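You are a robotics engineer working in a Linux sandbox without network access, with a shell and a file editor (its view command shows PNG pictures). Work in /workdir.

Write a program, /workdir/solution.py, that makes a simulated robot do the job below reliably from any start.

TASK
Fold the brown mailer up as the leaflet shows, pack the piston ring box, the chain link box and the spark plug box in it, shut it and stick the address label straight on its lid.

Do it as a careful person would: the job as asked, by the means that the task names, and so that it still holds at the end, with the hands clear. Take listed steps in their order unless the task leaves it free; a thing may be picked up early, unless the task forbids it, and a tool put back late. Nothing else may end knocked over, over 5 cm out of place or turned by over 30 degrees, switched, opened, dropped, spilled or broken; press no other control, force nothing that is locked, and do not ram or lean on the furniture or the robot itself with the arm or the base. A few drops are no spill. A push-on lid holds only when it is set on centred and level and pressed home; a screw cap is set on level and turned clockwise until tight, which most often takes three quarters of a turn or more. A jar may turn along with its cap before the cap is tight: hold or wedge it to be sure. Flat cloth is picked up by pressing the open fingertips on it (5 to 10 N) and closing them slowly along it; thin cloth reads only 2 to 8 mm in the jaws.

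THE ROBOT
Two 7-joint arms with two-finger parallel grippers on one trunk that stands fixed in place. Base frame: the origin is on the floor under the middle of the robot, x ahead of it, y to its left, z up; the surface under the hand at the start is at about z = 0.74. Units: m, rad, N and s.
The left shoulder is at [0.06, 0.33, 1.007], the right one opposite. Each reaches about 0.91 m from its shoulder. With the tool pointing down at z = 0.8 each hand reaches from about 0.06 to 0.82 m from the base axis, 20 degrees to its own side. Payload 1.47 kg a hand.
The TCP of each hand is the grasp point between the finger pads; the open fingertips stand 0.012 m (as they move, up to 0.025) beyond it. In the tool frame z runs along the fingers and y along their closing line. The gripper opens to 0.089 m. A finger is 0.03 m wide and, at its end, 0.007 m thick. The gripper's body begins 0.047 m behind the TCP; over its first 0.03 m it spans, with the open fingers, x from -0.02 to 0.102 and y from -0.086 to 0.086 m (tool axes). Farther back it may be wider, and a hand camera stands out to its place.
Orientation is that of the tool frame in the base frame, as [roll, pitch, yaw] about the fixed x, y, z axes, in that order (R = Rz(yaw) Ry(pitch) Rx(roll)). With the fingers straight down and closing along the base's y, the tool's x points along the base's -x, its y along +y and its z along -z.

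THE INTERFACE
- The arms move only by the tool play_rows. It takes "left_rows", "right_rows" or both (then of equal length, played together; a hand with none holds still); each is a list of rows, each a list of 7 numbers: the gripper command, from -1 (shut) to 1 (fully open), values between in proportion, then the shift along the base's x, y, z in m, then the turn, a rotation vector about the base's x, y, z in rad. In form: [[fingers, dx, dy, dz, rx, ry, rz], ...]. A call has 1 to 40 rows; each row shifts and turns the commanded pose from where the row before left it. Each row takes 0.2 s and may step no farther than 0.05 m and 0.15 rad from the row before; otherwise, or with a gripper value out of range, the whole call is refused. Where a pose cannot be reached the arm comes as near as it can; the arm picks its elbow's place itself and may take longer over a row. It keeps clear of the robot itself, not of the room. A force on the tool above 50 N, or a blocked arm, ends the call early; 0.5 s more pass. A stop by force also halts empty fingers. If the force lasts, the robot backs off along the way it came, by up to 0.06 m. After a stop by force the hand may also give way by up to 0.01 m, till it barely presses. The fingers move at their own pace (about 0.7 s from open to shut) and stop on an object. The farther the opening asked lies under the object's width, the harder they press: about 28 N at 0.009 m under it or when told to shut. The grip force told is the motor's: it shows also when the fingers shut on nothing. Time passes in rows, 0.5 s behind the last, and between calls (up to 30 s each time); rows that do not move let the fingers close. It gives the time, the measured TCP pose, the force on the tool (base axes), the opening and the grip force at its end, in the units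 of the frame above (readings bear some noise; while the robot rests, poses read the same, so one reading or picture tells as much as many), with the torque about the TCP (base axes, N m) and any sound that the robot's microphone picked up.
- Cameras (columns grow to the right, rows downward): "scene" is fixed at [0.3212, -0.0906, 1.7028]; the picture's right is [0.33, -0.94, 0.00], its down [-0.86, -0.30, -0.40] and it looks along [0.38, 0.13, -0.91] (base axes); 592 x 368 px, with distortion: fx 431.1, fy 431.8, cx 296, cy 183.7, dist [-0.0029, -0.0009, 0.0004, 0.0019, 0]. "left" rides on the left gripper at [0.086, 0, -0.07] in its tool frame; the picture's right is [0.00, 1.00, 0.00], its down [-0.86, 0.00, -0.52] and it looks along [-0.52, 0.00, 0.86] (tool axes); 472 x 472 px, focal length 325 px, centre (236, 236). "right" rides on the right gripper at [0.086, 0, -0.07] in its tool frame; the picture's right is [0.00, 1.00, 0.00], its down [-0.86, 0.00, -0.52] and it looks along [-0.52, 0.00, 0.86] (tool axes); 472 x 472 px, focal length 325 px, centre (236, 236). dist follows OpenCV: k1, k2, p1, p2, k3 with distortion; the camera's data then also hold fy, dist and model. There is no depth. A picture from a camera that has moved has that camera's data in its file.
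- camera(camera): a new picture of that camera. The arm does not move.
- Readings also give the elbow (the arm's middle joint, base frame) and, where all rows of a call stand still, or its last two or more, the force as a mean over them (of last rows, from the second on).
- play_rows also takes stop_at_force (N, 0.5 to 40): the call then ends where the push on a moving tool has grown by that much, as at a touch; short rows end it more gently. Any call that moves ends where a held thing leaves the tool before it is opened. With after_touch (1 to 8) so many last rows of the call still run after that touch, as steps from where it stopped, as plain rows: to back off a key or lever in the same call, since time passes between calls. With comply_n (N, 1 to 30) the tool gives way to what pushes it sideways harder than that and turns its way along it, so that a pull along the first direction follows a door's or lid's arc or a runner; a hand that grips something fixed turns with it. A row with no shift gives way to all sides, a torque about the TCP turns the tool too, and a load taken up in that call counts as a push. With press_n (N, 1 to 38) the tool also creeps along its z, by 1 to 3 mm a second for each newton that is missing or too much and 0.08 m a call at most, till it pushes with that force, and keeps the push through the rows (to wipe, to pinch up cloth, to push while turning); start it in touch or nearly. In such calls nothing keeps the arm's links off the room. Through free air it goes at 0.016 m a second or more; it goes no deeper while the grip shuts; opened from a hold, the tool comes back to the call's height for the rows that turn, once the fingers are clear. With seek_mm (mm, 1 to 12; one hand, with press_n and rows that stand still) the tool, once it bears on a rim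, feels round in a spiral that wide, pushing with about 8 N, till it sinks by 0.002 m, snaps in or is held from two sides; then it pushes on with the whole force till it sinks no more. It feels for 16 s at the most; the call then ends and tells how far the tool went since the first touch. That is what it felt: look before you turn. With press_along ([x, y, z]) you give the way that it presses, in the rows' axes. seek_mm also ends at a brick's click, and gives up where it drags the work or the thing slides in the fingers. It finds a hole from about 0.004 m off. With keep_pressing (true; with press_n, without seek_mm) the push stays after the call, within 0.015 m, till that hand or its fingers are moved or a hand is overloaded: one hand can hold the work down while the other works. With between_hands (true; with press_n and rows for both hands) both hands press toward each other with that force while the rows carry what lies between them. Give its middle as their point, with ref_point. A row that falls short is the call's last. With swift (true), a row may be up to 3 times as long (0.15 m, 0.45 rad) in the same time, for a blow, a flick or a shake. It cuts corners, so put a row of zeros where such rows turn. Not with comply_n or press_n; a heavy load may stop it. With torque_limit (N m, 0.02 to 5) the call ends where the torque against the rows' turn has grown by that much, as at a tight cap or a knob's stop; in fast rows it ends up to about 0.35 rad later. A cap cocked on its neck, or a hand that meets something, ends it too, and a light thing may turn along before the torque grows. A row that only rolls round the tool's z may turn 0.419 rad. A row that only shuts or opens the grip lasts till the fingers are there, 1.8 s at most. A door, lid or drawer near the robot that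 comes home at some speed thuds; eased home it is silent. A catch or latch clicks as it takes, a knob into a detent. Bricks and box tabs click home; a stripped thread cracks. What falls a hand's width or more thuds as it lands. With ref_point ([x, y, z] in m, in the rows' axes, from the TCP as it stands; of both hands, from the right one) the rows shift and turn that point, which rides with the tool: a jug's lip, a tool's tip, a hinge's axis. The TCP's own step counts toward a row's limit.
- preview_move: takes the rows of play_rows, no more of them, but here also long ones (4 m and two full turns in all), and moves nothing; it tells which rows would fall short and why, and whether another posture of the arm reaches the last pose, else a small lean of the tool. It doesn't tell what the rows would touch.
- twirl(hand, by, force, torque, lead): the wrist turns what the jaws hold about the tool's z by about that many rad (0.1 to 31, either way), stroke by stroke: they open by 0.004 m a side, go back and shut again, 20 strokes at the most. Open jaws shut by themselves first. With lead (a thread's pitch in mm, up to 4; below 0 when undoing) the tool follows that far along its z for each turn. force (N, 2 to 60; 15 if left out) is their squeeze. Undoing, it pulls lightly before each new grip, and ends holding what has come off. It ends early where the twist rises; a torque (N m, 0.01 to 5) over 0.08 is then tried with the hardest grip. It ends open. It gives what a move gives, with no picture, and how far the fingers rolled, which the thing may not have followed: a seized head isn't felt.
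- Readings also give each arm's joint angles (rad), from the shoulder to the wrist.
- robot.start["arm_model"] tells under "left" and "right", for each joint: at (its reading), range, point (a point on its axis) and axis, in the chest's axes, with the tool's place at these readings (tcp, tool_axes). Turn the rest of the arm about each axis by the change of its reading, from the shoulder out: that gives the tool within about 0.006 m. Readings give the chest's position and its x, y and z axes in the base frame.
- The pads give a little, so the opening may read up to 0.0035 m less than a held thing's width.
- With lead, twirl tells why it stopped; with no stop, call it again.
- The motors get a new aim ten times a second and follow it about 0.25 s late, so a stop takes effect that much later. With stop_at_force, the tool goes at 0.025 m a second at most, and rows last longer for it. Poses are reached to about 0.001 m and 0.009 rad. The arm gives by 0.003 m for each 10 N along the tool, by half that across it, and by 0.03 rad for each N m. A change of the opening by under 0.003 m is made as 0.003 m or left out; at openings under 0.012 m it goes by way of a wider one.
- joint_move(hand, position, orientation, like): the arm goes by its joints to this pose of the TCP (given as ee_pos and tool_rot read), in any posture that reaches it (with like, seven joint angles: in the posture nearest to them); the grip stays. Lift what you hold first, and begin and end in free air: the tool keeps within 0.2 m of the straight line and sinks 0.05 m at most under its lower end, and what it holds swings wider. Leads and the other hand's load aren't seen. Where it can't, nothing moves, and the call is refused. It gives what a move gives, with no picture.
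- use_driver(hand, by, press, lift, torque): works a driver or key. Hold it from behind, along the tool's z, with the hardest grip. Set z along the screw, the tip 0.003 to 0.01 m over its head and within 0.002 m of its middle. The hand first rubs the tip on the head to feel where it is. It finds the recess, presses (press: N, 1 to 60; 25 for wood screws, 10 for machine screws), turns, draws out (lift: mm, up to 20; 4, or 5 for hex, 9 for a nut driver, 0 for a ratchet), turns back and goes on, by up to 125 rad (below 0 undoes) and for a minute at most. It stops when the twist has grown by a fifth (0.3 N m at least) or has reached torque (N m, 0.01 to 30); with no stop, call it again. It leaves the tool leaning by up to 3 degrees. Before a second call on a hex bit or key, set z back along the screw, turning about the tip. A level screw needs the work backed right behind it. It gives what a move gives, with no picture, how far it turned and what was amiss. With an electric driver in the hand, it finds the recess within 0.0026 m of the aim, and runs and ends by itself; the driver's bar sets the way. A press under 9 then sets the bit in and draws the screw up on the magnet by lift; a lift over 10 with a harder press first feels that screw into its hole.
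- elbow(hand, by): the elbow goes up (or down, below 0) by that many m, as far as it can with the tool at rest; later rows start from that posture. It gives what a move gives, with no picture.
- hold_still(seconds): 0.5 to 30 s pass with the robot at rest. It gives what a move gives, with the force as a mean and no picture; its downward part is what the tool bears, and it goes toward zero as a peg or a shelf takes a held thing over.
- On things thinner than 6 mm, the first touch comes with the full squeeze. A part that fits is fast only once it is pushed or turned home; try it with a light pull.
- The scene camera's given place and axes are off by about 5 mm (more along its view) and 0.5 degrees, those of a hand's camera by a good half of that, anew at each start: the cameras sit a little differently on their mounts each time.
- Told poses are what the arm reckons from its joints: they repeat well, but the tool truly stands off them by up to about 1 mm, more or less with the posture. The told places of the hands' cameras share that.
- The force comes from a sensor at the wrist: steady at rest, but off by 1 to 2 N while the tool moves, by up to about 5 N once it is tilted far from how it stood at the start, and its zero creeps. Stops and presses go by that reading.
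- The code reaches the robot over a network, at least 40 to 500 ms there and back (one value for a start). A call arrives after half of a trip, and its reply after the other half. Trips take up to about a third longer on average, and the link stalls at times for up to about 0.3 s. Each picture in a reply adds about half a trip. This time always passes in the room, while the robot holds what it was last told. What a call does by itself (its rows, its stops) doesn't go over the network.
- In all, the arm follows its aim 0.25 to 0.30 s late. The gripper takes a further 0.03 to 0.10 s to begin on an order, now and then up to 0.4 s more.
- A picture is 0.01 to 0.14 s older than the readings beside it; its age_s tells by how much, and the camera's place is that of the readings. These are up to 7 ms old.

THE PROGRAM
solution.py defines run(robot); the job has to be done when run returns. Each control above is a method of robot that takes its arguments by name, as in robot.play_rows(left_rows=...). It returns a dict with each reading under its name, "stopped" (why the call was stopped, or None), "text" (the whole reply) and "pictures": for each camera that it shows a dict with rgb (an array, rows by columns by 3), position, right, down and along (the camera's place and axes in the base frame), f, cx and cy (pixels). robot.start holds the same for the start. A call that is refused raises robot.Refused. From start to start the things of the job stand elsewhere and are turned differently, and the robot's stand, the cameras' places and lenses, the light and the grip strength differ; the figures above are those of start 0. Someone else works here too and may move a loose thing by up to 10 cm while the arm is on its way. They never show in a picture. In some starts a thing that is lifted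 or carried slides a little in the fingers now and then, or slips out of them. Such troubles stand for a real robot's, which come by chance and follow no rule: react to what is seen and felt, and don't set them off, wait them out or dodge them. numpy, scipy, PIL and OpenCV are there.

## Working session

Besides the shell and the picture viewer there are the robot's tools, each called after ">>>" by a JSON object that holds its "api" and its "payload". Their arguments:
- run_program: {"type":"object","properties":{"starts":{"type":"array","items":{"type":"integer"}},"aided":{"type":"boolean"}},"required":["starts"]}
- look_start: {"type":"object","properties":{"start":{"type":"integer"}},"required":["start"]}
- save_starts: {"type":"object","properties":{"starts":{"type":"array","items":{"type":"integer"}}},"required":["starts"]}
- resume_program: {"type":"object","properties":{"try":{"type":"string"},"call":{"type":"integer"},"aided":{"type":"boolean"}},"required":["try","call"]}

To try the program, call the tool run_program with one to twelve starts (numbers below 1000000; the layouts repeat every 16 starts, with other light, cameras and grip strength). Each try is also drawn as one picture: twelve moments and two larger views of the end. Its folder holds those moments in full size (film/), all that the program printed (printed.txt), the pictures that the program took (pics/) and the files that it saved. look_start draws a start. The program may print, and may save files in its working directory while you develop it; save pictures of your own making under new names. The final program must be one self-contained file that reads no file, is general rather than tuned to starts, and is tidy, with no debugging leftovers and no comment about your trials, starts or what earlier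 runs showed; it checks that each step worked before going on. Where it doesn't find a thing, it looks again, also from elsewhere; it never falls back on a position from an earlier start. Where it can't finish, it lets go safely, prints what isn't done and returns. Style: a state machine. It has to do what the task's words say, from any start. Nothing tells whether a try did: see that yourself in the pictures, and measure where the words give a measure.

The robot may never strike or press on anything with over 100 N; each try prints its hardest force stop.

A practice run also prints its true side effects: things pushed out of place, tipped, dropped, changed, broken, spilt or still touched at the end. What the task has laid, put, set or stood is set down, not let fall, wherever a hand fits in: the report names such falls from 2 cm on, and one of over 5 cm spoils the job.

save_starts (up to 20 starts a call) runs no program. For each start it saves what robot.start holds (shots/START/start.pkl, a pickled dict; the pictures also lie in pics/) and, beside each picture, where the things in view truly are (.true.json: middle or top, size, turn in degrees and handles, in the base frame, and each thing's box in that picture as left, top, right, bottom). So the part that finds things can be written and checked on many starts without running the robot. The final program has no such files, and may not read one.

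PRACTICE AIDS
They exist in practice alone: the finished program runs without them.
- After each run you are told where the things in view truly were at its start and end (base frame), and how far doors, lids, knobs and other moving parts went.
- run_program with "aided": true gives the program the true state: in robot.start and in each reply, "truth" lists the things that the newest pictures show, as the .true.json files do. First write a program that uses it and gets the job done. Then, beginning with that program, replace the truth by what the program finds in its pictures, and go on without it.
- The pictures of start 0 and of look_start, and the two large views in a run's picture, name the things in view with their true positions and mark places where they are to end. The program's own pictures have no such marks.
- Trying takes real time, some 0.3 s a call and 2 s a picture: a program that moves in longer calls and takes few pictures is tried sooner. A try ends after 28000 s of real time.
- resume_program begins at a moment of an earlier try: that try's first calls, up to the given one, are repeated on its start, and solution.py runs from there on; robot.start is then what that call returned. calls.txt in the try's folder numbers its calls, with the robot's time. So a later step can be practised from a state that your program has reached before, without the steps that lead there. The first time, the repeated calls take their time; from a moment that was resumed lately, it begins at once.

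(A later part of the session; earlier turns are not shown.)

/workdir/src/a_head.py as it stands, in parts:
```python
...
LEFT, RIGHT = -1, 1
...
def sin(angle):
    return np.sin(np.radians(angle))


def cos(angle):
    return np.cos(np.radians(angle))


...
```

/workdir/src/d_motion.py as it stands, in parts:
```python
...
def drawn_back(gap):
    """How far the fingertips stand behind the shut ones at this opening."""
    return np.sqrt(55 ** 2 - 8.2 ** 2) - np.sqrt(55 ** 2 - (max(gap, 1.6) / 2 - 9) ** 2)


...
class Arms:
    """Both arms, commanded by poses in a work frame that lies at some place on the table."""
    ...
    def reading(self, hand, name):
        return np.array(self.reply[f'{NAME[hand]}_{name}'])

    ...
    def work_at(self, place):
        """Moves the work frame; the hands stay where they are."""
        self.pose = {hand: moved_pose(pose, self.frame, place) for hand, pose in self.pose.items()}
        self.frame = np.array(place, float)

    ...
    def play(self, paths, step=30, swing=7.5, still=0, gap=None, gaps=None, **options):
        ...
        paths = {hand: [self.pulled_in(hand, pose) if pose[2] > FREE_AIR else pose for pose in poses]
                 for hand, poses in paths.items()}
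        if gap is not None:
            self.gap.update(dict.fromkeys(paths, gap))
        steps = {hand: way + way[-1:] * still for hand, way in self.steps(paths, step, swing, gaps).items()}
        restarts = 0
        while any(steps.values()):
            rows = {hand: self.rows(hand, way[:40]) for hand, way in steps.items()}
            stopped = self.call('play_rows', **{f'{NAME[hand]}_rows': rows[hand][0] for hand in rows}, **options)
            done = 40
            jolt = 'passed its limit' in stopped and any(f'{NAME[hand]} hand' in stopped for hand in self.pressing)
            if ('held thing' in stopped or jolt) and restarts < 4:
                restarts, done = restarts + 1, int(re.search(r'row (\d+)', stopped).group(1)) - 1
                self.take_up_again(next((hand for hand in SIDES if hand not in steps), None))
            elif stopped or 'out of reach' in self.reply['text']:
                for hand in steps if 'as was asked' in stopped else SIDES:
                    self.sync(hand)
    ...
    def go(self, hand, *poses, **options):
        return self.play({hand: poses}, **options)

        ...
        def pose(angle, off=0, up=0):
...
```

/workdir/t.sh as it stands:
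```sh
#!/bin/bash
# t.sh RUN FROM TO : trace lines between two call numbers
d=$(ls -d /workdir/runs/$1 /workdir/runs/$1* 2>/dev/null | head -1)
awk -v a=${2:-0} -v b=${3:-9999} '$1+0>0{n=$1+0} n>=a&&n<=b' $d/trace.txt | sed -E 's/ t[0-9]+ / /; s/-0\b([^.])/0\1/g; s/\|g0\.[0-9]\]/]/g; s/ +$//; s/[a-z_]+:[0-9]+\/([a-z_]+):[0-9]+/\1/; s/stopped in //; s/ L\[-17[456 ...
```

```bash
cd /workdir && sed -n 228,262p runs/106_start112/calls.txt | tr '\n' ';'; echo; grep -n "STATE" runs/107_start112/trace.txt | tr '\n' ';'; echo; sed -n 1,130p runs/106_start114/calls.txt | sed 's/play_rows/p/;s/camera/c/' | tr '\n' ';'; echo;  grep -n "STATE" runs/107_start114/trace.txt | tr '\n' ';'; grep -n "PULL" runs/107_start112/trace.txt | tr '\n' ';'
```

```text
228 549.3 s hold_still;229 552.3 s play_rows;230 559.0 s play_rows;231 560.5 s play_rows;232 560.9 s camera;233 563.1 s play_rows;234 563.4 s camera;235 565.1 s play_rows;236 573.9 s play_rows;237 575.6 s play_rows;238 577.8 s play_rows;239 579.5 s play_rows;240 581.1 s play_rows;241 582.1 s play_rows;242 583.2 s play_rows;243 584.6 s play_rows;244 588.7 s play_rows;245 589.9 s play_rows;246 598.8 s play_rows;247 599.1 s camera;248 600.6 s play_rows;249 600.9 s camera;250 602.4 s play_rows;251 602.8 s camera;252 606.9 s play_rows;253 609.2 s joint_move;254 610.7 s play_rows;255 611.0 s camera;256 611.5 s camera;257 614.4 s play_rows;258 614.7 s camera;259 615.2 s camera;260 617.7 s play_rows;261 624.4 s play_rows;262 624.7 s camera;
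1:STATE survey 0 1;24:STATE clear_table 31 1;26:STATE square_up 31 1;61:STATE front_wall 70 1;97:STATE back_wall 108 1;125:STATE back_wall 136 1;157:STATE ears 170 1;188:STATE side_wall 201 1;230:STATE lock_side 243 1;256:STATE ears 269 -1;287:STATE side_wall 300 -1;326:STATE lock_side 339 -1;353:STATE shift_mailer 366 -1;
1 8.3 s p;2 8.4 s c;3 13.8 s p;4 17.1 s p;5 18.9 s p;6 20.4 s p;7 20.5 s c;8 24.7 s p;9 24.8 s c;10 31.4 s p;11 31.5 s c;12 39.7 s p;13 43.5 s p;14 46.8 s p;15 48.6 s p;16 50.0 s p;17 50.1 s c;18 54.4 s p;19 54.5 s c;20 61.1 s p;21 61.2 s c;22 69.4 s p;23 69.5 s c;24 71.9 s p;25 72.0 s c;26 73.3 s p;27 73.4 s c;28 74.7 s p;29 74.8 s c;30 76.1 s p;31 76.2 s c;32 84.9 s p;33 85.1 s c;34 86.8 s p;35 89.1 s p;36 91.2 s p;37 92.8 s p;38 97.3 s p;39 99.8 s p;40 101.3 s p;41 103.2 s p;42 104.4 s p;43 105.7 s p;44 108.8 s p;45 108.9 s c;46 110.6 s p;47 112.9 s p;48 114.9 s p;49 116.6 s p;50 119.7 s p;51 122.0 s p;52 123.7 s p;53 125.6 s p;54 126.8 s p;55 128.1 s p;56 132.2 s p;57 132.3 s c;58 134.1 s p;59 136.3 s p;60 138.2 s p;61 139.7 s p;62 142.7 s p;63 145.0 s p;64 146.6 s p;65 148.4 s p;66 149.7 s p;67 150.9 s p;68 159.7 s p;69 160.5 s p;70 164.6 s joint_move;71 164.8 s c;72 165.0 s c;73 167.8 s p;74 169.3 s p;75 170.6 s p;76 172.2 s p;77 173.3 s p;78 173.4 s c;79 173.8 s c;80 175.9 s p;81 180.8 s p;82 182.2 s p;83 183.4 s p;84 184.5 s p;85 187.1 s p;86 187.2 s c;87 187.5 s c;88 190.5 s p;89 192.0 s p;90 193.2 s p;91 194.9 s p;92 196.0 s p;93 197.0 s p;94 197.1 s c;95 197.4 s c;96 199.4 s p;97 200.7 s p;98 201.7 s p;99 204.2 s p;100 204.3 s c;101 204.5 s c;102 207.4 s p;103 207.5 s c;104 209.4 s p;105 210.7 s p;106 212.9 s p;107 214.2 s p;108 215.2 s p;109 216.3 s p;110 216.4 s c;111 225.7 s p;112 226.6 s p;113 227.8 s p;114 229.1 s p;115 230.7 s p;116 233.2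 s p;117 234.0 s p;118 235.7 s p;119 237.3 s p;120 239.8 s p;121 241.8 s p;122 243.1 s p;123 244.8 s p;124 249.8 s p;125 260.4 s hold_still;126 263.9 s p;127 265.9 s p;128 267.8 s p;129 276.4 s p;130 277.7 s p;
1:STATE survey 0 1;22:STATE clear_table 31 1;37:STATE clear_table 43 1;51:STATE clear_table 55 1;65:STATE clear_table 67 1;67:STATE square_up 67 1;95:STATE front_wall 99 1;128:STATE back_wall 134 1;154:STATE back_wall 160 1;186:STATE ears 194 1;217:STATE side_wall 225 1;258:STATE lock_side 266 1;284:STATE ears 292 -1;316:STATE side_wall 324 -1;355:STATE lock_side 363 -1;12:  PULL 1 -83 572 243 0 -0 0 by 8;14:  PULL 1 7 617 270 0 0 0 by 8;
```

```bash
cd /workdir && W=170 ./t.sh 107_start112 232 262; echo; W=170 ./t.sh 107_start114 60 112
```

```text
232 pry L[-37 -3 4|-1 0 28] R[172 0 0|7 -3 6] M -1 1 -1 0
233 pry L[-38 -3 4|-1 -1 28] R[160 -1 20|4 1 1] M -1 1 -1 0 Rou=37
234 pry L[-38 -3 4|-1 -1 28] R[143 -2 35|3 -1 0] M -1 1 -1 0 Rou=57
235 side_wall:1384 L[-38 -3 4|-1 0 27] R[107 0 41|3 1 0] M -1 1 -1 0 Rou=87
236 wait L[-38 -3 4|-1 -1 28] R[107 0 41|2 0 0] M -1 1 -1 0
237 side_wall:1386 L[-38 -3 4|-1 -1 27] R[186 -1 110|1 0 -1] M -1 1 -1 0
238 home L[-38 -3 4|-1 -1 28] M -1 1 -1 0
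239 look L[-37 -3 4|-1 -1 28] R[176 -70 250|1 0 0] M -1 1 -1 0
241 look L[-37 -3 4|-1 -1 28] R[176 90 250|1 0 0] M -1 1 -1 0
243 look L[-37 -3 4|-1 -1 28] M -1 1 -1 0
  LOOK (1,) err 0.7 -0.6 0.4 FR=90/85 Lfr=-15/-13 Rfr=90/90 BA=87/86 LI=-36/-34 TU=2/1 Lba=-25/-24 Rba=90/88 Rou=47/88 Rri=14/4 Rin=85/92 cpu1.2
STATE lock_side 243 1
244 lock_side:1412 L[-37 -3 4|-1 0 28] R[201 0 201|1 0 0] M -1 1 0 0
245 lock_side:1413 L[-37 -3 4|-1 -1 28] R[162 -1 95|0 0 0|g62.3] M -1 1 0 0 Rou=48
246 lock_side:1415 L[-37 -3 4|-1 -1 28] R[78 1 22|0 -1 3|g29.6] M -1 1 0 0 Rba=90 Rin=138 Rou=90 Rri=16
247 lock_side:1416 L[-37 -3 4|-1 -1 28] R[84 0 21|-5 3 0|g14.8/6] M -1 1 0 0 Rin=126 Rri=46
248 lock_side:1417 L[-37 -3 4|-1 0 28] R[87 0 19|-2 1 0|g9.3/26] M -1 1 0 0 Rin=122 Rri=58
249 lock_side:1419 L[-37 -3 4|-1 0 28] R[88 0 20|-2 1 -1|g13.6] M -1 1 0 0 Rri=55
250 lock_side:1420 L[-37 -3 4|-1 0 27] R[87 11 24|-3 -1 1|g13.6] M -1 1 0 0 Rri=53
251 lock_side:1422 L[-37 -3 4|0 0 27] R[89 11 23|-2 -1 1|g13.6] M -1 1 0 0 Rri=56
252 lock_side:1426 L[-36 -3 4|0 0 27] R[90 11 23|-6 1 0|g14.5/3] M -1 1 0 0 Rri=58
253 lock_side:1426 L[-36 -3 4|0 0 27] R[90 10 21|-7 1 4|g14.5/4] M -1 1 0 0
254 lock_side:1426 L[-36 -3 4|0 0 27] R[90 10 20|-10 4 8|g14.8/4] M -1 1 0 0 Rin=120
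255 lock_side:1426 L[-36 -3 4|0 0 27] R[90 10 19|-9 4 16|g14.5/4] M -1 1 0 0 Rri=61
256 lock_side:1426 L[-36 -4 4|0 0 27] R[90 9 17|-10 4 18|g14.5/3] M -1 1 0 0 Rin=102 Rri=78
257 lock_side:1426 L[-36 -4 4|1 0 27] R[90 9 16|-7 3 24|g13.9/3] M -1 1 0 0 Rin=100 Rri=81  heard: click, click
258 lock_side:1429 L[-36 -4 4|0 0 27] R[90 9 17|0 2 2|g13.9/3] M -1 1 0 0 BA=88
259 grip L[-36 -4 4|1 0 27] R[91 9 17|-1 2 3|g13.9/2] M -1 1 0 0
260 lock_side:1434 L[-36 -4 4|0 0 27] R[90 11 24|0 0 0|g13.3] M -1 1 0 0 Rin=102 Rri=78
261 lock_side:1435 L[-36 -4 4|0 0 27] R[89 12 30|1 0 0|g24.1] M -1 1 0 0
262 lock_side:1436 L[-36 -4 4|0 0 27] R[89 0 90|1 0 0|g24.1] M -1 1 0 0

60 grip L[-248 347 4|0 0 0|g19.9/23] R[600 290 340|0 0 0] M 140 335 2 0
61 pick L[-248 347 40|0 0 0|g19.9/23] R[600 290 340|-1 0 0] M 140 335 2 0
62 park L[-249 325 45|0 0 0|g19.9/23] R[600 290 340|0 0 0] M 140 335 2 0
63 set_down L[-250 325 8|0 0 0|g19.9/22] R[600 290 340|0 0 0] M 140 335 2 0
64 set_down L[-250 325 4|0 0 1|g19.9/23] R[600 290 340|-1 0 0] M 140 335 2 0 row 4 (left hand): the force on the tool changed
65 grip L[-250 325 4|0 0 0|g25.2] R[600 290 340|-1 0 0] M 140 335 2 0
66 set_down L[-250 325 32|0 0 0|g25.2] R[600 290 340|-1 0 0] M 140 335 2 0
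67 park L[-250 325 96|0 0 0|g25.2] R[600 290 340|0 0 0] M 140 335 2 0
goal [  5. 385.   0.] edge 245.0 -0.5 -0.4 -240 615 -45 -150 625 90 -250 325 -45
STATE clear_table 67 1
goal [  5. 385.   0.] edge 245.0 -0.5 -0.4 -240 615 -45 -150 625 90 -250 325 -45
STATE square_up 67 1
68 home M 0 1 0 0
69 home M 0 1 0 0
70 swing_to M 0 1 0 0  joint_move J -0.3 -0.7 0.3 2.5 0.2 1.3 1.4
  LOOK () err -0.2 -0.9 -0.3 cpu0.6
73 square_up:1119 L[-50 328 130|0 0 0] R[186 421 130|0 0 0] M 140 335 2 0
74 press L[-50 329 23|0 0 0] R[187 420 23|-1 0 0] M 140 335 2 0
75 press L[-50 329 8|0 0 0] R[187 420 8|0 0 0] M 140 335 2 0
76 press L[-51 327 3|-2 -2 11] R[188 419 3|0 -2 11] M 140 335 2 0
77 press L[-51 327 3|-1 0 12] R[188 419 3|0 -1 13] M 140 335 2 0
  UNDIST True
80 square_up:1123 L[-185 382 3|4 -4 14] R[58 468 2|6 0 12] M 30 384 0 0
81 ease_off L[-185 382 4|0 0 0] R[58 468 3|0 0 0] M 29 383 0 0
82 ease_off L[-185 382 34|0 0 0] R[58 469 33|0 0 0] M 29 383 0 0
83 home M 11 3 0 0
84 swing_to M 11 3 0 0  joint_move J 0.4 -0.4 0.0 2.3 0.0 1.2 2.0
  LOOK () err -0.1 -0.2 -0.0 cpu0.7
87 square_up:1119 L[-161 383 130|0 0 0] R[79 297 129|-1 0 0] M 29 383 0 0
88 press L[-161 383 24|0 0 0] R[79 298 22|0 0 0] M 29 383 0 0
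89 press L[-161 383 8|0 0 0] R[79 297 8|0 0 0] M 29 383 0 0
90 press L[-162 382 3|-1 -1 10] R[80 297 2|1 -2 12] M 29 383 0 0
91 press L[-162 382 3|-2 -2 13] R[80 297 2|0 -2 14] M 29 383 0 0
  UNDIST True
94 square_up:1123 L[-184 384 3|4 1 8] R[59 298 2|6 -3 18] M 11 385 -1 0
95 ease_off L[-183 385 4|0 0 0] R[58 298 3|0 0 1] M 11 385 -1 0
96 ease_off L[-183 385 35|0 0 0] R[58 298 33|0 0 0] M 11 385 -1 0
97 home M 4 0 -1 0
  LOOK () err -0.4 -0.3 0.4 cpu0.7
STATE front_wall 99 1
100 hold_down L[20 37 130|0 0 -1] R[172 11 250|0 0 0] M 0 0 0 0
  LOOK (1,) err -0.3 -0.3 0.5 cpu0.4
102 press L[20 36 30|-1 0 -1] R[172 11 250|0 0 0] M 0 0 0 0
103 press L[20 36 16|0 0 0] R[172 11 250|0 -1 0] M 0 0 0 0
104 press L[19 34 9|1 1 16] R[172 11 250|0 0 0] M 0 0 0 0
105 press L[19 34 9|-2 0 28] R[172 11 250|0 0 0] M 0 0 0 0
106 press L[19 34 9|0 6 26] R[172 11 250|0 0 0] M 0 0 0 0
107 press L[19 34 9|-3 3 31] R[172 11 250|0 0 0] M 0 0 0 0
  LOOK (1,) err -0.3 -0.3 0.5 cpu0.4
109 front_wal:1247 L[19 34 9|-2 3 31] R[41 -139 90|0 0 0] M 0 0 0 0
110 pry L[19 34 9|-2 3 31] R[40 -141 15|0 0 0] M 0 0 0 0
111 pry L[19 34 9|-2 3 31] R[40 -140 4|0 0 0] M 0 0 0 0
112 pry L[19 34 9|-2 3 31] R[40 -140 0|5 -3 13] M 0 0 0 0
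```

```bash
cd /workdir && cat > solution.py <<'E'
def run(robot):
    print(robot.start['text'][:1500])
E
```

```text
(no output)
```

>>> {"api": "resume_program", "payload": {"try": "106_start112", "call": 243}}

```text
start 112: the program ran to its end; ended at 585 s after 0 calls; force stops 0; side effects: none; picture: runs/108_start112/film.png
truly, at the start (base frame, m): brown mailer middle [0.573, 0.088, 0.741], turned -115.0 degrees; piston ring box middle [0.814, 0.246, 0.748], turned -128.0 degrees; brown mailer inside top [0.576, 0.086, 0.743], turned -115.0 degrees; chain link box middle [0.562, 0.331, 0.748], turned 168.0 degrees; spark plug box middle [0.79, 0.338, 0.75], turned 3.0 degrees; address label middle [0.71, -0.266, 0.815], turned -100.0 degrees; brown mailer right inner wall middle [0.492, -0.086, 0.741], turned to 0.0 degrees (shut 90.0, open 0.0); brown mailer right front ear middle [0.45, 0.022, 0.741], turned to -0.0 degrees (shut 90.0, open 0.0); brown mailer right wall top middle [0.506, -0.055, 0.741], turned to 0.0 degrees (shut 90.0, open 0.0); brown mailer right outer wall middle [0.521, -0.024, 0.741], turned to -0.0 degrees (shut 90.0, open 0.0); brown mailer left front ear middle [0.543, 0.224, 0.741], turned to -0.0 degrees (shut 90.0, open 0.0); brown mailer front wall middle [0.495, 0.123, 0.741], turned to 0.0 degrees (shut 90.0, open 0.0); new cylinder barrel middle [0.54, 0.478, 0.778], turned -90.0 degrees; brown mailer left outer wall middle [0.624, 0.199, 0.741], turned to -0.0 degrees (shut 90.0, open 0.0); brown mailer left wall top middle [0.639, 0.23, 0.741], turned to 0.0 degrees (shut 90.0, open 0.0); brown mailer right back ear middle [0.602, -0.049, 0.741], turned to 0.0 degrees (shut 90.0, open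 0.0)
truly, at the end (base frame, m): brown mailer middle [0.491, 0.01, 0.741], turned -90.0 degrees; piston ring box middle [0.814, 0.246, 0.748], turned -128.0 degrees; brown mailer inside top [0.495, 0.01, 0.743], turned -90.0 degrees; chain link box middle [0.562, 0.331, 0.748], turned 168.0 degrees; spark plug box middle [0.79, 0.338, 0.75], turned 3.0 degrees; address label middle [0.71, -0.266, 0.815], turned -100.0 degrees; brown mailer front wall middle [0.434, 0.009, 0.773], turned to 83.6 degrees (shut 90.0, open 0.0); brown mailer left front ear middle [0.428, 0.12, 0.771], turned to -12.7 degrees (shut 90.0, open 0.0); brown mailer back wall middle [0.547, 0.01, 0.773], turned to 85.9 degrees (shut 90.0, open 0.0); brown mailer left outer wall middle [0.491, 0.132, 0.742], turned to 0.1 degrees (shut 90.0, open 0.0); brown mailer left back ear middle [0.559, 0.118, 0.771], turned to -30.0 degrees (shut 90.0, open 0.0); brown mailer left wall top middle [0.491, 0.167, 0.742], turned to -0.2 degrees (shut 90.0, open 0.0); brown mailer lid middle [0.583, 0.01, 0.845], turned to -35.0 degrees (shut 90.0, open 0.0); brown mailer left lid wing middle [0.583, 0.112, 0.845], turned to 0.4 degrees (shut 90.0, open 0.0); brown mailer right front ear middle [0.457, -0.078, 0.774], turned to 89.9 degrees (shut 90.0, open 0.0); brown mailer right back ear middle [0.523, -0.079, 0.773], turned to 88.3 degrees (shut 90.0, open 0.0)
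truly, parts that move: brown mailer right inner wall turns from 90 (shut) to 0 (open) degrees: 0 at the start, 0 to 154.6 on the way, 91.5 at the end; brown mailer right front ear turns from 90 (shut) to 0 (open) degrees: -0 at the start, -27.9 to 152.1 on the way, 89.9 at the end; brown mailer right wall top turns from 90 (shut) to 0 (open) degrees: 0 at the start, -1 to 15 on the way, 1.4 at the end; brown mailer right outer wall turns from 90 (shut) to 0 (open) degrees: -0 at the start, -0.1 to 87.3 on the way, 87.3 at the end; brown mailer left front ear turns from 90 (shut) to 0 (open) degrees: -0 at the start, -27.9 to -0 on the way, -12.7 at the end; brown mailer front wall turns from 90 (shut) to 0 (open) degrees: 0 at the start, -3 to 147.1 on the way, 83.6 at the end; brown mailer left outer wall turns from 90 (shut) to 0 (open) degrees: -0 at the start, -0 to 0.1 on the way, 0.1 at the end; brown mailer left wall top turns from 90 (shut) to 0 (open) degrees: 0 at the start, -0.2 to 0 on the way, -0.2 at the end
t: 584.6
left_ee_pos: [0.4785, 0.0577, 0.791]
left_tool_rot: [-3.131, 0.141, 1.572]
left_ft_force: [-0.2, 0.1, 0.2]
left_torque: [-0.01, -0.05, 0.01]
left_finger_gap: 0.0
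left_finger_force: 19.0
left_joint angles: [0.457, 0.339, 0.087, 2.185, 0.183, 0.562, 1.958]
left_elbow: [0.1889, 0.261, 1.266]
right_ee_pos: [0.4943, -0.1873, 0.9928]
right_tool_rot: [2.923, -0.002, 3.138]
right_ft_force: [-0.3, -0.9, 0.0]
right_torque: [0.15, -0.03, -0.02]
right_finger_gap: 0.0165
right_finger_force: 0.0
right_joint angles: [0.086, -0.098, 0.129, 2.094, 0.253, 1.11, -3.032]
right_elbow: [0.0831, -0.3209, 1.304]
left joints allow a turn about the tool's z of: [5.76, -1.222]
chest position: [-0.0001, 0.0002, 1.007]
chest axes: [[1.0, 0.0, 0.0], [0.0, 1.0, 0.0], [0.0, 0.0, 1.0]]
```

>>> {"api": "resume_program", "payload": {"try": "106_start114", "call": 116}}

```text
start 114: the program ran to its end; ended at 236 s after 0 calls; force stops 2, the hardest at 50 N; side effects: parcel is still touched; picture: runs/109_start114/film.png
truly, at the start (base frame, m): brown mailer middle [0.335, -0.14, 0.741], turned -88.0 degrees; piston ring box middle [0.631, -0.004, 0.748], turned 128.0 degrees; brown mailer inside top [0.339, -0.14, 0.743], turned -88.0 degrees; chain link box middle [0.602, 0.131, 0.748], turned 57.0 degrees; spark plug box middle [0.347, 0.248, 0.75], turned 26.0 degrees; address label middle [0.588, -0.335, 0.815], turned -90.0 degrees; brown mailer left inner wall middle [0.329, 0.051, 0.741], turned to 0.0 degrees (shut 90.0, open 0.0); new cylinder barrel middle [0.34, 0.378, 0.778], turned -90.0 degrees; new cylinder head middle [0.467, 0.378, 0.766], turned -90.0 degrees; brown mailer left wall top middle [0.33, 0.017, 0.741], turned to 0.0 degrees (shut 90.0, open 0.0); brown mailer right back ear middle [0.422, -0.249, 0.741], turned to 0.0 degrees (shut 90.0, open 0.0); brown mailer left back ear middle [0.416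, -0.026, 0.741], turned to 0.0 degrees (shut 90.0, open 0.0); brown mailer right outer wall middle [0.338, -0.263, 0.741], turned to -0.0 degrees (shut 90.0, open 0.0); brown mailer right wall top middle [0.339, -0.297, 0.741], turned to 0.0 degrees (shut 90.0, open 0.0); brown mailer left outer wall middle [0.331, -0.018, 0.741], turned to -0.0 degrees (shut 90.0, open 0.0); brown mailer left lid wing middle [0.501, -0.032, 0.741], turned to 0.0 degrees (shut 90.0, open 0.0)
truly, at the end (base frame, m): brown mailer middle [0.406, 0.062, 0.741], turned -92.0 degrees; piston ring box middle [0.614, 0.24, 0.748], turned 135.0 degrees; brown mailer inside top [0.41, 0.062, 0.743], turned -92.0 degrees; chain link box middle [0.667, 0.152, 0.748], turned 88.0 degrees; spark plug box middle [0.305, 0.25, 0.75], turned 45.0 degrees; address label middle [0.588, -0.335, 0.815], turned -90.0 degrees; brown mailer back wall middle [0.492, 0.058, 0.741], turned to 0.0 degrees (shut 90.0, open 0.0); brown mailer front wall middle [0.321, 0.065, 0.742], turned to 0.1 degrees (shut 90.0, open 0.0); brown mailer right front ear middle [0.318, -0.046, 0.742], turned to 0.1 degrees (shut 90.0, open 0.0); brown mailer left back ear middle [0.494, 0.17, 0.742], turned to 0.3 degrees (shut 90.0, open 0.0); brown mailer right back ear middle [0.486, -0.053, 0.742], turned to 0.3 degrees (shut 90.0, open 0.0); brown mailer lid middle [0.576, 0.055, 0.742], turned to -0.0 degrees (shut 90.0, open 0.0); brown mailer left outer wall middle [0.411, 0.184, 0.742], turned to 0.0 degrees (shut 90.0, open 0.0); brown mailer right outer wall middle [0.401, -0.061, 0.742], turned to 0.0 degrees (shut 90.0, open 0.0); brown mailer left front ear middle [0.326, 0.176, 0.742], turned to 0.2 degrees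 (shut 90.0, open 0.0); brown mailer left wall top middle [0.412, 0.219, 0.742], turned to -0.0 degrees (shut 90.0, open 0.0)
truly, parts that move: brown mailer left inner wall turns from 90 (shut) to 0 (open) degrees: 0 at the start, 0 to 0.1 on the way, -0 at the end; brown mailer left wall top turns from 90 (shut) to 0 (open) degrees: 0 at the start, -0.1 to 0 on the way, -0 at the end; brown mailer right back ear turns from 90 (shut) to 0 (open) degrees: 0 at the start, 0 to 0.4 on the way, 0.3 at the end; brown mailer left back ear turns from 90 (shut) to 0 (open) degrees: 0 at the start, 0 to 0.3 on the way, 0.3 at the end; brown mailer right outer wall turns from 90 (shut) to 0 (open) degrees: -0 at the start, -0 to 0.1 on the way, 0 at the end; brown mailer right wall top turns from 90 (shut) to 0 (open) degrees: 0 at the start, 0 to 0 on the way, 0 at the end; brown mailer left outer wall turns from 90 (shut) to 0 (open) degrees: -0 at the start, -0 to -0 on the way, 0 at the end; brown mailer left lid wing turns from 90 (shut) to 0 (open) degrees: 0 at the start, 0 to 0.5 on the way, 0.5 at the end
t: 236.0
left_ee_pos: [0.4496, 0.0635, 0.7708]
left_tool_rot: [-2.995, 0.45, 1.588]
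left_ft_force: [3.4, 0.8, 21.3]
left_torque: [0.03, -0.01, -0.03]
left_finger_gap: 0.0
left_finger_force: 21.5
left_joint angles: [0.482, 0.356, -0.021, 2.248, 0.855, 0.649, 1.292]
left_elbow: [0.1949, 0.261, 1.2633]
right_ee_pos: [0.2871, 0.0297, 0.7682]
right_tool_rot: [-3.135, 0.002, 3.118]
right_ft_force: [-0.4, 0.5, -0.1]
right_torque: [-0.09, -0.06, 0.0]
right_finger_gap: 0.0
right_finger_force: 23.0
right_joint angles: [0.88, 0.237, 0.124, 2.41, -0.07, 0.503, -2.056]
right_elbow: [0.1308, -0.2341, 1.2798]
right joints allow a turn about the tool's z of: [5.934, -1.745]
chest position: [-0.0001, 0.0, 1.0069]
chest axes: [[1.0, 0.0, 0.0003], [0.0, 1.0, 0.0], [-0.0003, 0.0, 1.0]]
stops so far: 2, the hardest at 50 N
```

>>> {"api": "resume_program", "payload": {"try": "106_start114", "call": 80}}

```text
start 114: the program ran to its end; ended at 179 s after 0 calls; force stops 1, the hardest at 50 N; side effects: parcel back is still touched; parcel left inner is still touched; picture: runs/110_start114/film.png
truly, at the start (base frame, m): brown mailer middle [0.335, -0.14, 0.741], turned -88.0 degrees; piston ring box middle [0.631, -0.004, 0.748], turned 128.0 degrees; brown mailer inside top [0.339, -0.14, 0.743], turned -88.0 degrees; chain link box middle [0.602, 0.131, 0.748], turned 57.0 degrees; spark plug box middle [0.347, 0.248, 0.75], turned 26.0 degrees; address label middle [0.588, -0.335, 0.815], turned -90.0 degrees; brown mailer left inner wall middle [0.329, 0.051, 0.741], turned to 0.0 degrees (shut 90.0, open 0.0); new cylinder barrel middle [0.34, 0.378, 0.778], turned -90.0 degrees; new cylinder head middle [0.467, 0.378, 0.766], turned -90.0 degrees; brown mailer left wall top middle [0.33, 0.017, 0.741], turned to 0.0 degrees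 (shut 90.0, open 0.0); brown mailer right back ear middle [0.422, -0.249, 0.741], turned to 0.0 degrees (shut 90.0, open 0.0); brown mailer left back ear middle [0.416, -0.026, 0.741], turned to 0.0 degrees (shut 90.0, open 0.0); brown mailer right outer wall middle [0.338, -0.263, 0.741], turned to -0.0 degrees (shut 90.0, open 0.0); brown mailer right wall top middle [0.339, -0.297, 0.741], turned to 0.0 degrees (shut 90.0, open 0.0); brown mailer left outer wall middle [0.331, -0.018, 0.741], turned to -0.0 degrees (shut 90.0, open 0.0); brown mailer left lid wing middle [0.501, -0.032, 0.741], turned to 0.0 degrees (shut 90.0, open 0.0)
truly, at the end (base frame, m): brown mailer middle [0.367, -0.061, 0.741], turned -89.0 degrees; piston ring box middle [0.614, 0.24, 0.748], turned 135.0 degrees; brown mailer inside top [0.371, -0.061, 0.743], turned -89.0 degrees; chain link box middle [0.666, 0.139, 0.748], turned 89.0 degrees; spark plug box middle [0.305, 0.25, 0.75], turned 45.0 degrees; address label middle [0.588, -0.335, 0.815], turned -90.0 degrees; brown mailer left inner wall middle [0.365, 0.131, 0.741], turned to 0.1 degrees (shut 90.0, open 0.0); brown mailer back wall middle [0.453, -0.06, 0.741], turned to -0.0 degrees (shut 90.0, open 0.0); brown mailer left wall top middle [0.365, 0.096, 0.742], turned to -0.1 degrees (shut 90.0, open 0.0); brown mailer right back ear middle [0.453, -0.171, 0.742], turned to 0.2 degrees (shut 90.0, open 0.0); brown mailer left outer wall middle [0.366, 0.062, 0.742], turned to 0.0 degrees (shut 90.0, open 0.0); brown mailer lid middle [0.537, -0.059, 0.742], turned to 0.0 degrees (shut 90.0, open 0.0); brown mailer right lid wing middle [0.538, -0.161, 0.742], turned to 0.2 degrees (shut 90.0, open 0.0); brown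 mailer right outer wall middle [0.369, -0.183, 0.742], turned to 0.1 degrees (shut 90.0, open 0.0); brown mailer left front ear middle [0.282, 0.049, 0.742], turned to 0.1 degrees (shut 90.0, open 0.0); brown mailer left back ear middle [0.45, 0.051, 0.742], turned to 0.2 degrees (shut 90.0, open 0.0)
truly, parts that move: brown mailer left inner wall turns from 90 (shut) to 0 (open) degrees: 0 at the start, 0 to 0.1 on the way, 0.1 at the end; brown mailer left wall top turns from 90 (shut) to 0 (open) degrees: 0 at the start, -0.1 to 0 on the way, -0.1 at the end; brown mailer right back ear turns from 90 (shut) to 0 (open) degrees: 0 at the start, 0 to 0.2 on the way, 0.2 at the end; brown mailer left back ear turns from 90 (shut) to 0 (open) degrees: 0 at the start, 0 to 0.2 on the way, 0.2 at the end; brown mailer right outer wall turns from 90 (shut) to 0 (open) degrees: -0 at the start, -0 to 0.1 on the way, 0.1 at the end; brown mailer right wall top turns from 90 (shut) to 0 (open) degrees: 0 at the start, 0 to 0 on the way, -0 at the end; brown mailer left outer wall turns from 90 (shut) to 0 (open) degrees: -0 at the start, -0 to -0 on the way, 0 at the end; brown mailer left lid wing turns from 90 (shut) to 0 (open) degrees: 0 at the start, 0 to 0 on the way, 0 at the end
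t: 178.8
left_ee_pos: [0.363, 0.1464, 0.7674]
left_tool_rot: [-3.136, 0.0, 1.567]
left_ft_force: [0.4, 0.6, 1.7]
left_torque: [0.04, 0.01, -0.01]
left_finger_gap: 0.0
left_finger_force: 21.6
left_joint angles: [0.572, 0.061, -0.028, 2.665, 0.012, 0.421, 2.101]
left_elbow: [0.1199, 0.293, 1.2963]
right_ee_pos: [0.451, -0.0953, 0.7668]
right_tool_rot: [-3.131, 0.002, -1.577]
right_ft_force: [0.0, 0.3, 0.1]
right_torque: [-0.04, -0.01, 0.0]
right_finger_gap: 0.0
right_finger_force: 23.0
right_joint angles: [0.002, 0.358, 0.522, 2.299, -0.349, 0.546, 2.374]
right_elbow: [0.2048, -0.3041, 1.2648]
left joints allow a turn about the tool's z of: [5.236, -0.873]
right joints allow a turn about the tool's z of: [0.873, -5.934]
chest position: [0.0001, 0.0001, 1.0069]
chest axes: [[1.0, 0.0001, 0.0], [-0.0001, 1.0, -0.0001], [0.0, 0.0001, 1.0]]
stops so far: 1, the hardest at 50 N
stopped in row 23 (left hand): the force on the tool passed its limit at 50 N (the readings are from after the stop); the commanded pose is now the measured one
```

>>> {"api": "resume_program", "payload": {"try": "106_start112", "call": 236}}

```text
start 112: the program ran to its end; ended at 574 s after 0 calls; force stops 0; side effects: parcel is still touched; picture: runs/111_start112/film.png
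truly, at the start (base frame, m): brown mailer middle [0.573, 0.088, 0.741], turned -115.0 degrees; piston ring box middle [0.814, 0.246, 0.748], turned -128.0 degrees; brown mailer inside top [0.576, 0.086, 0.743], turned -115.0 degrees; chain link box middle [0.562, 0.331, 0.748], turned 168.0 degrees; spark plug box middle [0.79, 0.338, 0.75], turned 3.0 degrees; address label middle [0.71, -0.266, 0.815], turned -100.0 degrees; brown mailer right inner wall middle [0.492, -0.086, 0.741], turned to 0.0 degrees (shut 90.0, open 0.0); brown mailer right front ear middle [0.45, 0.022, 0.741], turned to -0.0 degrees (shut 90.0, open 0.0); brown mailer right wall top middle [0.506, -0.055, 0.741], turned to 0.0 degrees (shut 90.0, open 0.0); brown mailer right outer wall middle [0.521, -0.024, 0.741], turned to -0.0 degrees (shut 90.0, open 0.0); brown mailer left front ear middle [0.543, 0.224, 0.741], turned to -0.0 degrees (shut 90.0, open 0.0); brown mailer front wall middle [0.495, 0.123, 0.741], turned to 0.0 degrees (shut 90.0, open 0.0); new cylinder barrel middle [0.54, 0.478, 0.778], turned -90.0 degrees; brown mailer left outer wall middle [0.624, 0.199, 0.741], turned to -0.0 degrees (shut 90.0, open 0.0); brown mailer left wall top middle [0.639, 0.23, 0.741], turned to 0.0 degrees (shut 90.0, open 0.0); brown mailer right back ear middle [0.602, -0.049, 0.741], turned to 0.0 degrees (shut 90.0, open 0.0)
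truly, at the end (base frame, m): brown mailer middle [0.495, 0.007, 0.741], turned -90.0 degrees; piston ring box middle [0.814, 0.246, 0.748], turned -128.0 degrees; brown mailer inside top [0.499, 0.007, 0.743], turned -90.0 degrees; chain link box middle [0.562, 0.331, 0.748], turned 168.0 degrees; spark plug box middle [0.79, 0.338, 0.75], turned 3.0 degrees; address label middle [0.71, -0.266, 0.815], turned -100.0 degrees; brown mailer front wall middle [0.438, 0.008, 0.773], turned to 84.5 degrees (shut 90.0, open 0.0); brown mailer back wall middle [0.551, 0.007, 0.773], turned to 87.1 degrees (shut 90.0, open 0.0); brown mailer left outer wall middle [0.496, 0.13, 0.742], turned to 0.1 degrees (shut 90.0, open 0.0); brown mailer left front ear middle [0.434, 0.118, 0.771], turned to -12.7 degrees (shut 90.0, open 0.0); brown mailer left back ear middle [0.563, 0.115, 0.771], turned to -30.0 degrees (shut 90.0, open 0.0); brown mailer left wall top middle [0.496, 0.165, 0.742], turned to -0.2 degrees (shut 90.0, open 0.0); brown mailer lid middle [0.585, 0.007, 0.846], turned to -35.1 degrees (shut 90.0, open 0.0); brown mailer right front ear middle [0.462, -0.08, 0.774], turned to 89.9 degrees (shut 90.0, open 0.0); brown mailer right back ear middle [0.527, -0.081, 0.773], turned to 88.4 degrees (shut 90.0, open 0.0); brown mailer left lid wing middle [0.585, 0.11, 0.846], turned to 0.4 degrees (shut 90.0, open 0.0)
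truly, parts that move: brown mailer right inner wall turns from 90 (shut) to 0 (open) degrees: 0 at the start, 0 to 154.6 on the way, 91.6 at the end; brown mailer right front ear turns from 90 (shut) to 0 (open) degrees: -0 at the start, -27.9 to 152.1 on the way, 89.9 at the end; brown mailer right wall top turns from 90 (shut) to 0 (open) degrees: 0 at the start, -1 to 15 on the way, 1.4 at the end; brown mailer right outer wall turns from 90 (shut) to 0 (open) degrees: -0 at the start, -0.1 to 87.3 on the way, 87.3 at the end; brown mailer left front ear turns from 90 (shut) to 0 (open) degrees: -0 at the start, -27.9 to -0 on the way, -12.7 at the end; brown mailer front wall turns from 90 (shut) to 0 (open) degrees: 0 at the start, -3 to 147.1 on the way, 84.5 at the end; brown mailer left outer wall turns from 90 (shut) to 0 (open) degrees: -0 at the start, -0 to 0.1 on the way, 0.1 at the end; brown mailer left wall top turns from 90 (shut) to 0 (open) degrees: 0 at the start, -0.2 to 0 on the way, -0.2 at the end
t: 573.9
left_ee_pos: [0.4897, 0.0465, 0.7691]
left_tool_rot: [3.117, 0.141, 1.567]
left_ft_force: [0.1, 0.9, 27.3]
left_torque: [0.32, -0.03, -0.01]
left_finger_gap: 0.0
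left_finger_force: 21.7
left_joint angles: [0.478, 0.417, 0.08, 2.155, 0.164, 0.482, 1.979]
left_elbow: [0.2059, 0.249, 1.254]
right_ee_pos: [0.4944, -0.194, 0.9637]
right_tool_rot: [3.134, -0.004, 3.14]
right_ft_force: [-0.3, -0.5, -0.2]
right_torque: [0.09, -0.02, -0.01]
right_finger_gap: 0.0
right_finger_force: 19.6
right_joint angles: [0.115, -0.04, 0.182, 2.096, 0.017, 1.087, -2.852]
right_elbow: [0.0981, -0.3159, 1.302]
right joints allow a turn about the tool's z of: [5.934, -0.175]
chest position: [-0.0005, 0.0002, 1.007]
chest axes: [[1.0, 0.0, 0.0004], [0.0, 1.0, 0.0], [-0.0004, 0.0, 1.0]]
```

```bash
cd /workdir && grep -n "inner_finger_at\|go(\[200, 0, 200" src/*.py && cat src/[a-y]_*.py > solution.py && cat >> solution.py <<'E'

def run(robot):
    arms = Arms(robot); arms.work_at((-7, 495, 0))
    roll = [(135, 112, 62, 25), (110, 92, 62, 25), (76, 78, 60, 25), (58, 70, 48, 25), (56, 58, 42, 18), (59, 44, 36, 10), (62, 30, 32, 2), (63, 20, 30, 0)]
    for dx, dy in ((0, 0), (30, 0), (60, 0), (0, 40)):
      for k in (0, 0.15, 0.3, 0.4):
        def f(x, z, gap, lean):
            return np.array([dx + x + gap / 2 * cos(lean) - drawn_back(gap) * sin(lean), dy, z - gap / 2 * sin(lean) - drawn_back(gap) * cos(lean), lean, 0, 270 - k * lean])
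        steps = arms.steps({RIGHT: [f(*s) for s in roll]}, 30, 7.5, None)[RIGHT]
        rows, _ = arms.rows(RIGHT, steps)
        r = robot.preview_move(right_rows=rows)
        print(dx, dy, k, len(rows), r['text'][:230].replace('\n', ' | '))
E
```

```text
src/g_fold.py:165:        def inner_finger_at(x, z, gap, lean):
src/g_fold.py:177:        go([200, 0, 200, 0, 0, 270], step=45)
src/g_fold.py:178:        go(inner_finger_at(*roll[0]), gaps=[62], still=1)
src/g_fold.py:180:        go(*[inner_finger_at(*spot) for spot in roll[1:]], gaps=[spot[2] for spot in roll[1:]], step=7)
```

>>> {"api": "resume_program", "payload": {"try": "106_start112", "call": 236}}

```text
start 112: the program ran to its end; ended at 579 s after 16 calls; force stops 0; side effects: parcel is still touched; picture: runs/112_start112/film.png
truly, at the start (base frame, m): brown mailer middle [0.573, 0.088, 0.741], turned -115.0 degrees; piston ring box middle [0.814, 0.246, 0.748], turned -128.0 degrees; brown mailer inside top [0.576, 0.086, 0.743], turned -115.0 degrees; chain link box middle [0.562, 0.331, 0.748], turned 168.0 degrees; spark plug box middle [0.79, 0.338, 0.75], turned 3.0 degrees; address label middle [0.71, -0.266, 0.815], turned -100.0 degrees; brown mailer right inner wall middle [0.492, -0.086, 0.741], turned to 0.0 degrees (shut 90.0, open 0.0); brown mailer right front ear middle [0.45, 0.022, 0.741], turned to -0.0 degrees (shut 90.0, open 0.0); brown mailer right wall top middle [0.506, -0.055, 0.741], turned to 0.0 degrees (shut 90.0, open 0.0); brown mailer right outer wall middle [0.521, -0.024, 0.741], turned to -0.0 degrees (shut 90.0, open 0.0); brown mailer left front ear middle [0.543, 0.224, 0.741], turned to -0.0 degrees (shut 90.0, open 0.0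); brown mailer front wall middle [0.495, 0.123, 0.741], turned to 0.0 degrees (shut 90.0, open 0.0); new cylinder barrel middle [0.54, 0.478, 0.778], turned -90.0 degrees; brown mailer left outer wall middle [0.624, 0.199, 0.741], turned to -0.0 degrees (shut 90.0, open 0.0); brown mailer left wall top middle [0.639, 0.23, 0.741], turned to 0.0 degrees (shut 90.0, open 0.0); brown mailer right back ear middle [0.602, -0.049, 0.741], turned to 0.0 degrees (shut 90.0, open 0.0)
truly, at the end (base frame, m): brown mailer middle [0.495, 0.007, 0.741], turned -90.0 degrees; piston ring box middle [0.814, 0.246, 0.748], turned -128.0 degrees; brown mailer inside top [0.499, 0.007, 0.743], turned -90.0 degrees; chain link box middle [0.562, 0.331, 0.748], turned 168.0 degrees; spark plug box middle [0.79, 0.338, 0.75], turned 3.0 degrees; address label middle [0.71, -0.266, 0.815], turned -100.0 degrees; brown mailer front wall middle [0.438, 0.008, 0.773], turned to 84.5 degrees (shut 90.0, open 0.0); brown mailer back wall middle [0.551, 0.007, 0.773], turned to 87.1 degrees (shut 90.0, open 0.0); brown mailer left outer wall middle [0.496, 0.13, 0.742], turned to 0.1 degrees (shut 90.0, open 0.0); brown mailer left front ear middle [0.434, 0.118, 0.771], turned to -12.7 degrees (shut 90.0, open 0.0); brown mailer left back ear middle [0.563, 0.115, 0.771], turned to -30.0 degrees (shut 90.0, open 0.0); brown mailer left wall top middle [0.496, 0.165, 0.742], turned to -0.2 degrees (shut 90.0, open 0.0); brown mailer lid middle [0.585, 0.007, 0.846], turned to -35.1 degrees (shut 90.0, open 0.0); brown mailer right front ear middle [0.462, -0.08, 0.774], turned to 89.9 degrees (shut 90.0, open 0.0); brown mailer right back ear middle [0.527, -0.081, 0.773], turned to 88.4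 degrees (shut 90.0, open 0.0); brown mailer left lid wing middle [0.585, 0.11, 0.846], turned to 0.4 degrees (shut 90.0, open 0.0)
truly, parts that move: brown mailer right inner wall turns from 90 (shut) to 0 (open) degrees: 0 at the start, 0 to 0 on the way, 0 at the end; brown mailer right front ear turns from 90 (shut) to 0 (open) degrees: -0 at the start, -0 to 89.9 on the way, 89.9 at the end; brown mailer right wall top turns from 90 (shut) to 0 (open) degrees: 0 at the start, 0 to 0 on the way, 0 at the end; brown mailer right outer wall turns from 90 (shut) to 0 (open) degrees: -0 at the start, -0 to -0 on the way, -0 at the end; brown mailer left front ear turns from 90 (shut) to 0 (open) degrees: -0 at the start, -12.7 to -0 on the way, -12.7 at the end; brown mailer front wall turns from 90 (shut) to 0 (open) degrees: 0 at the start, 0 to 84.5 on the way, 84.5 at the end; brown mailer left outer wall turns from 90 (shut) to 0 (open) degrees: -0 at the start, -0 to 0.1 on the way, 0.1 at the end; brown mailer left wall top turns from 90 (shut) to 0 (open) degrees: 0 at the start, -0.2 to 0 on the way, -0.2 at the end
0 0 0 15 every row is in reach
0 0 0.15 16 every row is in reach
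0 0 0.3 17 every row is in reach
0 0 0.4 17 every row is in reach
30 0 0 15 every row is in reach
30 0 0.15 16 every row is in reach
30 0 0.3 17 every row is in reach
30 0 0.4 17 every row is in reach
60 0 0 15 every row is in reach
60 0 0.15 16 every row is in reach
60 0 0.3 17 every row is in reach
60 0 0.4 17 every row is in reach
0 40 0 15 every row is in reach
0 40 0.15 16 every row is in reach
0 40 0.3 17 every row is in reach
0 40 0.4 17 every row is in reach
```

```bash
cd /workdir && cat > solution.py <<'E'
def run(robot):
    t = robot.start['text']
    print(t[t.index('right_ee_pos'):][:1500])
E
```

```text
(no output)
```

>>> {"api": "resume_program", "payload": {"try": "106_start112", "call": 237}}

```text
start 112: the program ran to its end; ended at 576 s after 0 calls; force stops 0; side effects: parcel is still touched; picture: runs/113_start112/film.png
truly, at the start (base frame, m): brown mailer middle [0.573, 0.088, 0.741], turned -115.0 degrees; piston ring box middle [0.814, 0.246, 0.748], turned -128.0 degrees; brown mailer inside top [0.576, 0.086, 0.743], turned -115.0 degrees; chain link box middle [0.562, 0.331, 0.748], turned 168.0 degrees; spark plug box middle [0.79, 0.338, 0.75], turned 3.0 degrees; address label middle [0.71, -0.266, 0.815], turned -100.0 degrees; brown mailer right inner wall middle [0.492, -0.086, 0.741], turned to 0.0 degrees (shut 90.0, open 0.0); brown mailer right front ear middle [0.45, 0.022, 0.741], turned to -0.0 degrees (shut 90.0, open 0.0); brown mailer right wall top middle [0.506, -0.055, 0.741], turned to 0.0 degrees (shut 90.0, open 0.0); brown mailer right outer wall middle [0.521, -0.024, 0.741], turned to -0.0 degrees (shut 90.0, open 0.0); brown mailer left front ear middle [0.543, 0.224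, 0.741], turned to -0.0 degrees (shut 90.0, open 0.0); brown mailer front wall middle [0.495, 0.123, 0.741], turned to 0.0 degrees (shut 90.0, open 0.0); new cylinder barrel middle [0.54, 0.478, 0.778], turned -90.0 degrees; brown mailer left outer wall middle [0.624, 0.199, 0.741], turned to -0.0 degrees (shut 90.0, open 0.0); brown mailer left wall top middle [0.639, 0.23, 0.741], turned to 0.0 degrees (shut 90.0, open 0.0); brown mailer right back ear middle [0.602, -0.049, 0.741], turned to 0.0 degrees (shut 90.0, open 0.0)
truly, at the end (base frame, m): brown mailer middle [0.495, 0.007, 0.741], turned -90.0 degrees; piston ring box middle [0.814, 0.246, 0.748], turned -128.0 degrees; brown mailer inside top [0.499, 0.007, 0.743], turned -90.0 degrees; chain link box middle [0.562, 0.331, 0.748], turned 168.0 degrees; spark plug box middle [0.79, 0.338, 0.75], turned 3.0 degrees; address label middle [0.71, -0.266, 0.815], turned -100.0 degrees; brown mailer front wall middle [0.438, 0.008, 0.773], turned to 84.5 degrees (shut 90.0, open 0.0); brown mailer back wall middle [0.551, 0.007, 0.773], turned to 87.1 degrees (shut 90.0, open 0.0); brown mailer left outer wall middle [0.496, 0.13, 0.742], turned to 0.1 degrees (shut 90.0, open 0.0); brown mailer left front ear middle [0.434, 0.118, 0.771], turned to -12.7 degrees (shut 90.0, open 0.0); brown mailer left back ear middle [0.563, 0.115, 0.771], turned to -30.0 degrees (shut 90.0, open 0.0); brown mailer left wall top middle [0.496, 0.165, 0.742], turned to -0.2 degrees (shut 90.0, open 0.0); brown mailer right inner wall middle [0.495, -0.106, 0.813], turned to 91.5 degrees (shut 90.0, open 0.0); brown mailer lid middle [0.585, 0.007, 0.846], turned to -35.1 degrees (shut 90.0, open 0.0); brown mailer right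 front ear middle [0.462, -0.08, 0.774], turned to 89.9 degrees (shut 90.0, open 0.0); brown mailer right wall top middle [0.495, -0.128, 0.791], turned to 1.4 degrees (shut 90.0, open 0.0)
truly, parts that move: brown mailer right inner wall turns from 90 (shut) to 0 (open) degrees: 0 at the start, 0 to 91.5 on the way, 91.5 at the end; brown mailer right front ear turns from 90 (shut) to 0 (open) degrees: -0 at the start, -0 to 89.9 on the way, 89.9 at the end; brown mailer right wall top turns from 90 (shut) to 0 (open) degrees: 0 at the start, 0 to 1.4 on the way, 1.4 at the end; brown mailer right outer wall turns from 90 (shut) to 0 (open) degrees: -0 at the start, -0 to -0 on the way, -0 at the end; brown mailer left front ear turns from 90 (shut) to 0 (open) degrees: -0 at the start, -12.7 to -0 on the way, -12.7 at the end; brown mailer front wall turns from 90 (shut) to 0 (open) degrees: 0 at the start, 0 to 84.5 on the way, 84.5 at the end; brown mailer left outer wall turns from 90 (shut) to 0 (open) degrees: -0 at the start, -0 to 0.1 on the way, 0.1 at the end; brown mailer left wall top turns from 90 (shut) to 0 (open) degrees: 0 at the start, -0.2 to 0 on the way, -0.2 at the end
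right_ee_pos: [0.4937, -0.179, 0.9113]
right_tool_rot: [2.923, -0.002, 3.138]
right_ft_force: [-0.1, -1.1, -0.2]
right_torque: [0.18, 0.0, -0.02]
right_finger_gap: 0.0464
right_finger_force: 0.0
right_joint angles: [0.099, -0.002, 0.15, 2.232, 0.278, 0.876, -3.063]
right_elbow: [0.1111, -0.3169, 1.3]
right hand out of reach, approached as far as the arm can: row 3 (row 3: joint 7 at its end (1 is at the shoulder); short by 0.028 m and 0.105 rad)
right joints allow a turn about the tool's z of: [6.109, 0.0]
chest position: [-0.0005, 0.0002, 1.007]
chest axes: [[1.0, 0.0, 0.0005], [0.0, 1.0, 0.0], [-0.0005, 0.0, 1.0]]
```

```bash
cd /workdir && cat src/[a-y]_*.py > solution.py && cat >> solution.py <<'E'

def run(robot):
    arms = Arms(robot); arms.work_at((-7, 495, 0))
    start = arms.pose[RIGHT].copy()
    def f(k, x, z, gap, lean):
        return np.array([x + gap / 2 * cos(lean) - drawn_back(gap) * sin(lean), 0, z - gap / 2 * sin(lean) - drawn_back(gap) * cos(lean), lean, 0, 270 - k * lean])
    for k in (0.4, 0, 0.4, 0):
        try:
            arms.go(RIGHT, f(k, 135, 112, 62, 25), gaps=[62], still=1)
            print(k, 'ok', arms.reading(RIGHT, 'joint angles'))
        except Trouble as t:
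            print(k, t, arms.reading(RIGHT, 'joint angles'))
        arms.go(RIGHT, start, gaps=[0], still=1)
        print('   back', arms.reading(RIGHT, 'joint angles'))
E
```

```text
(no output)
```

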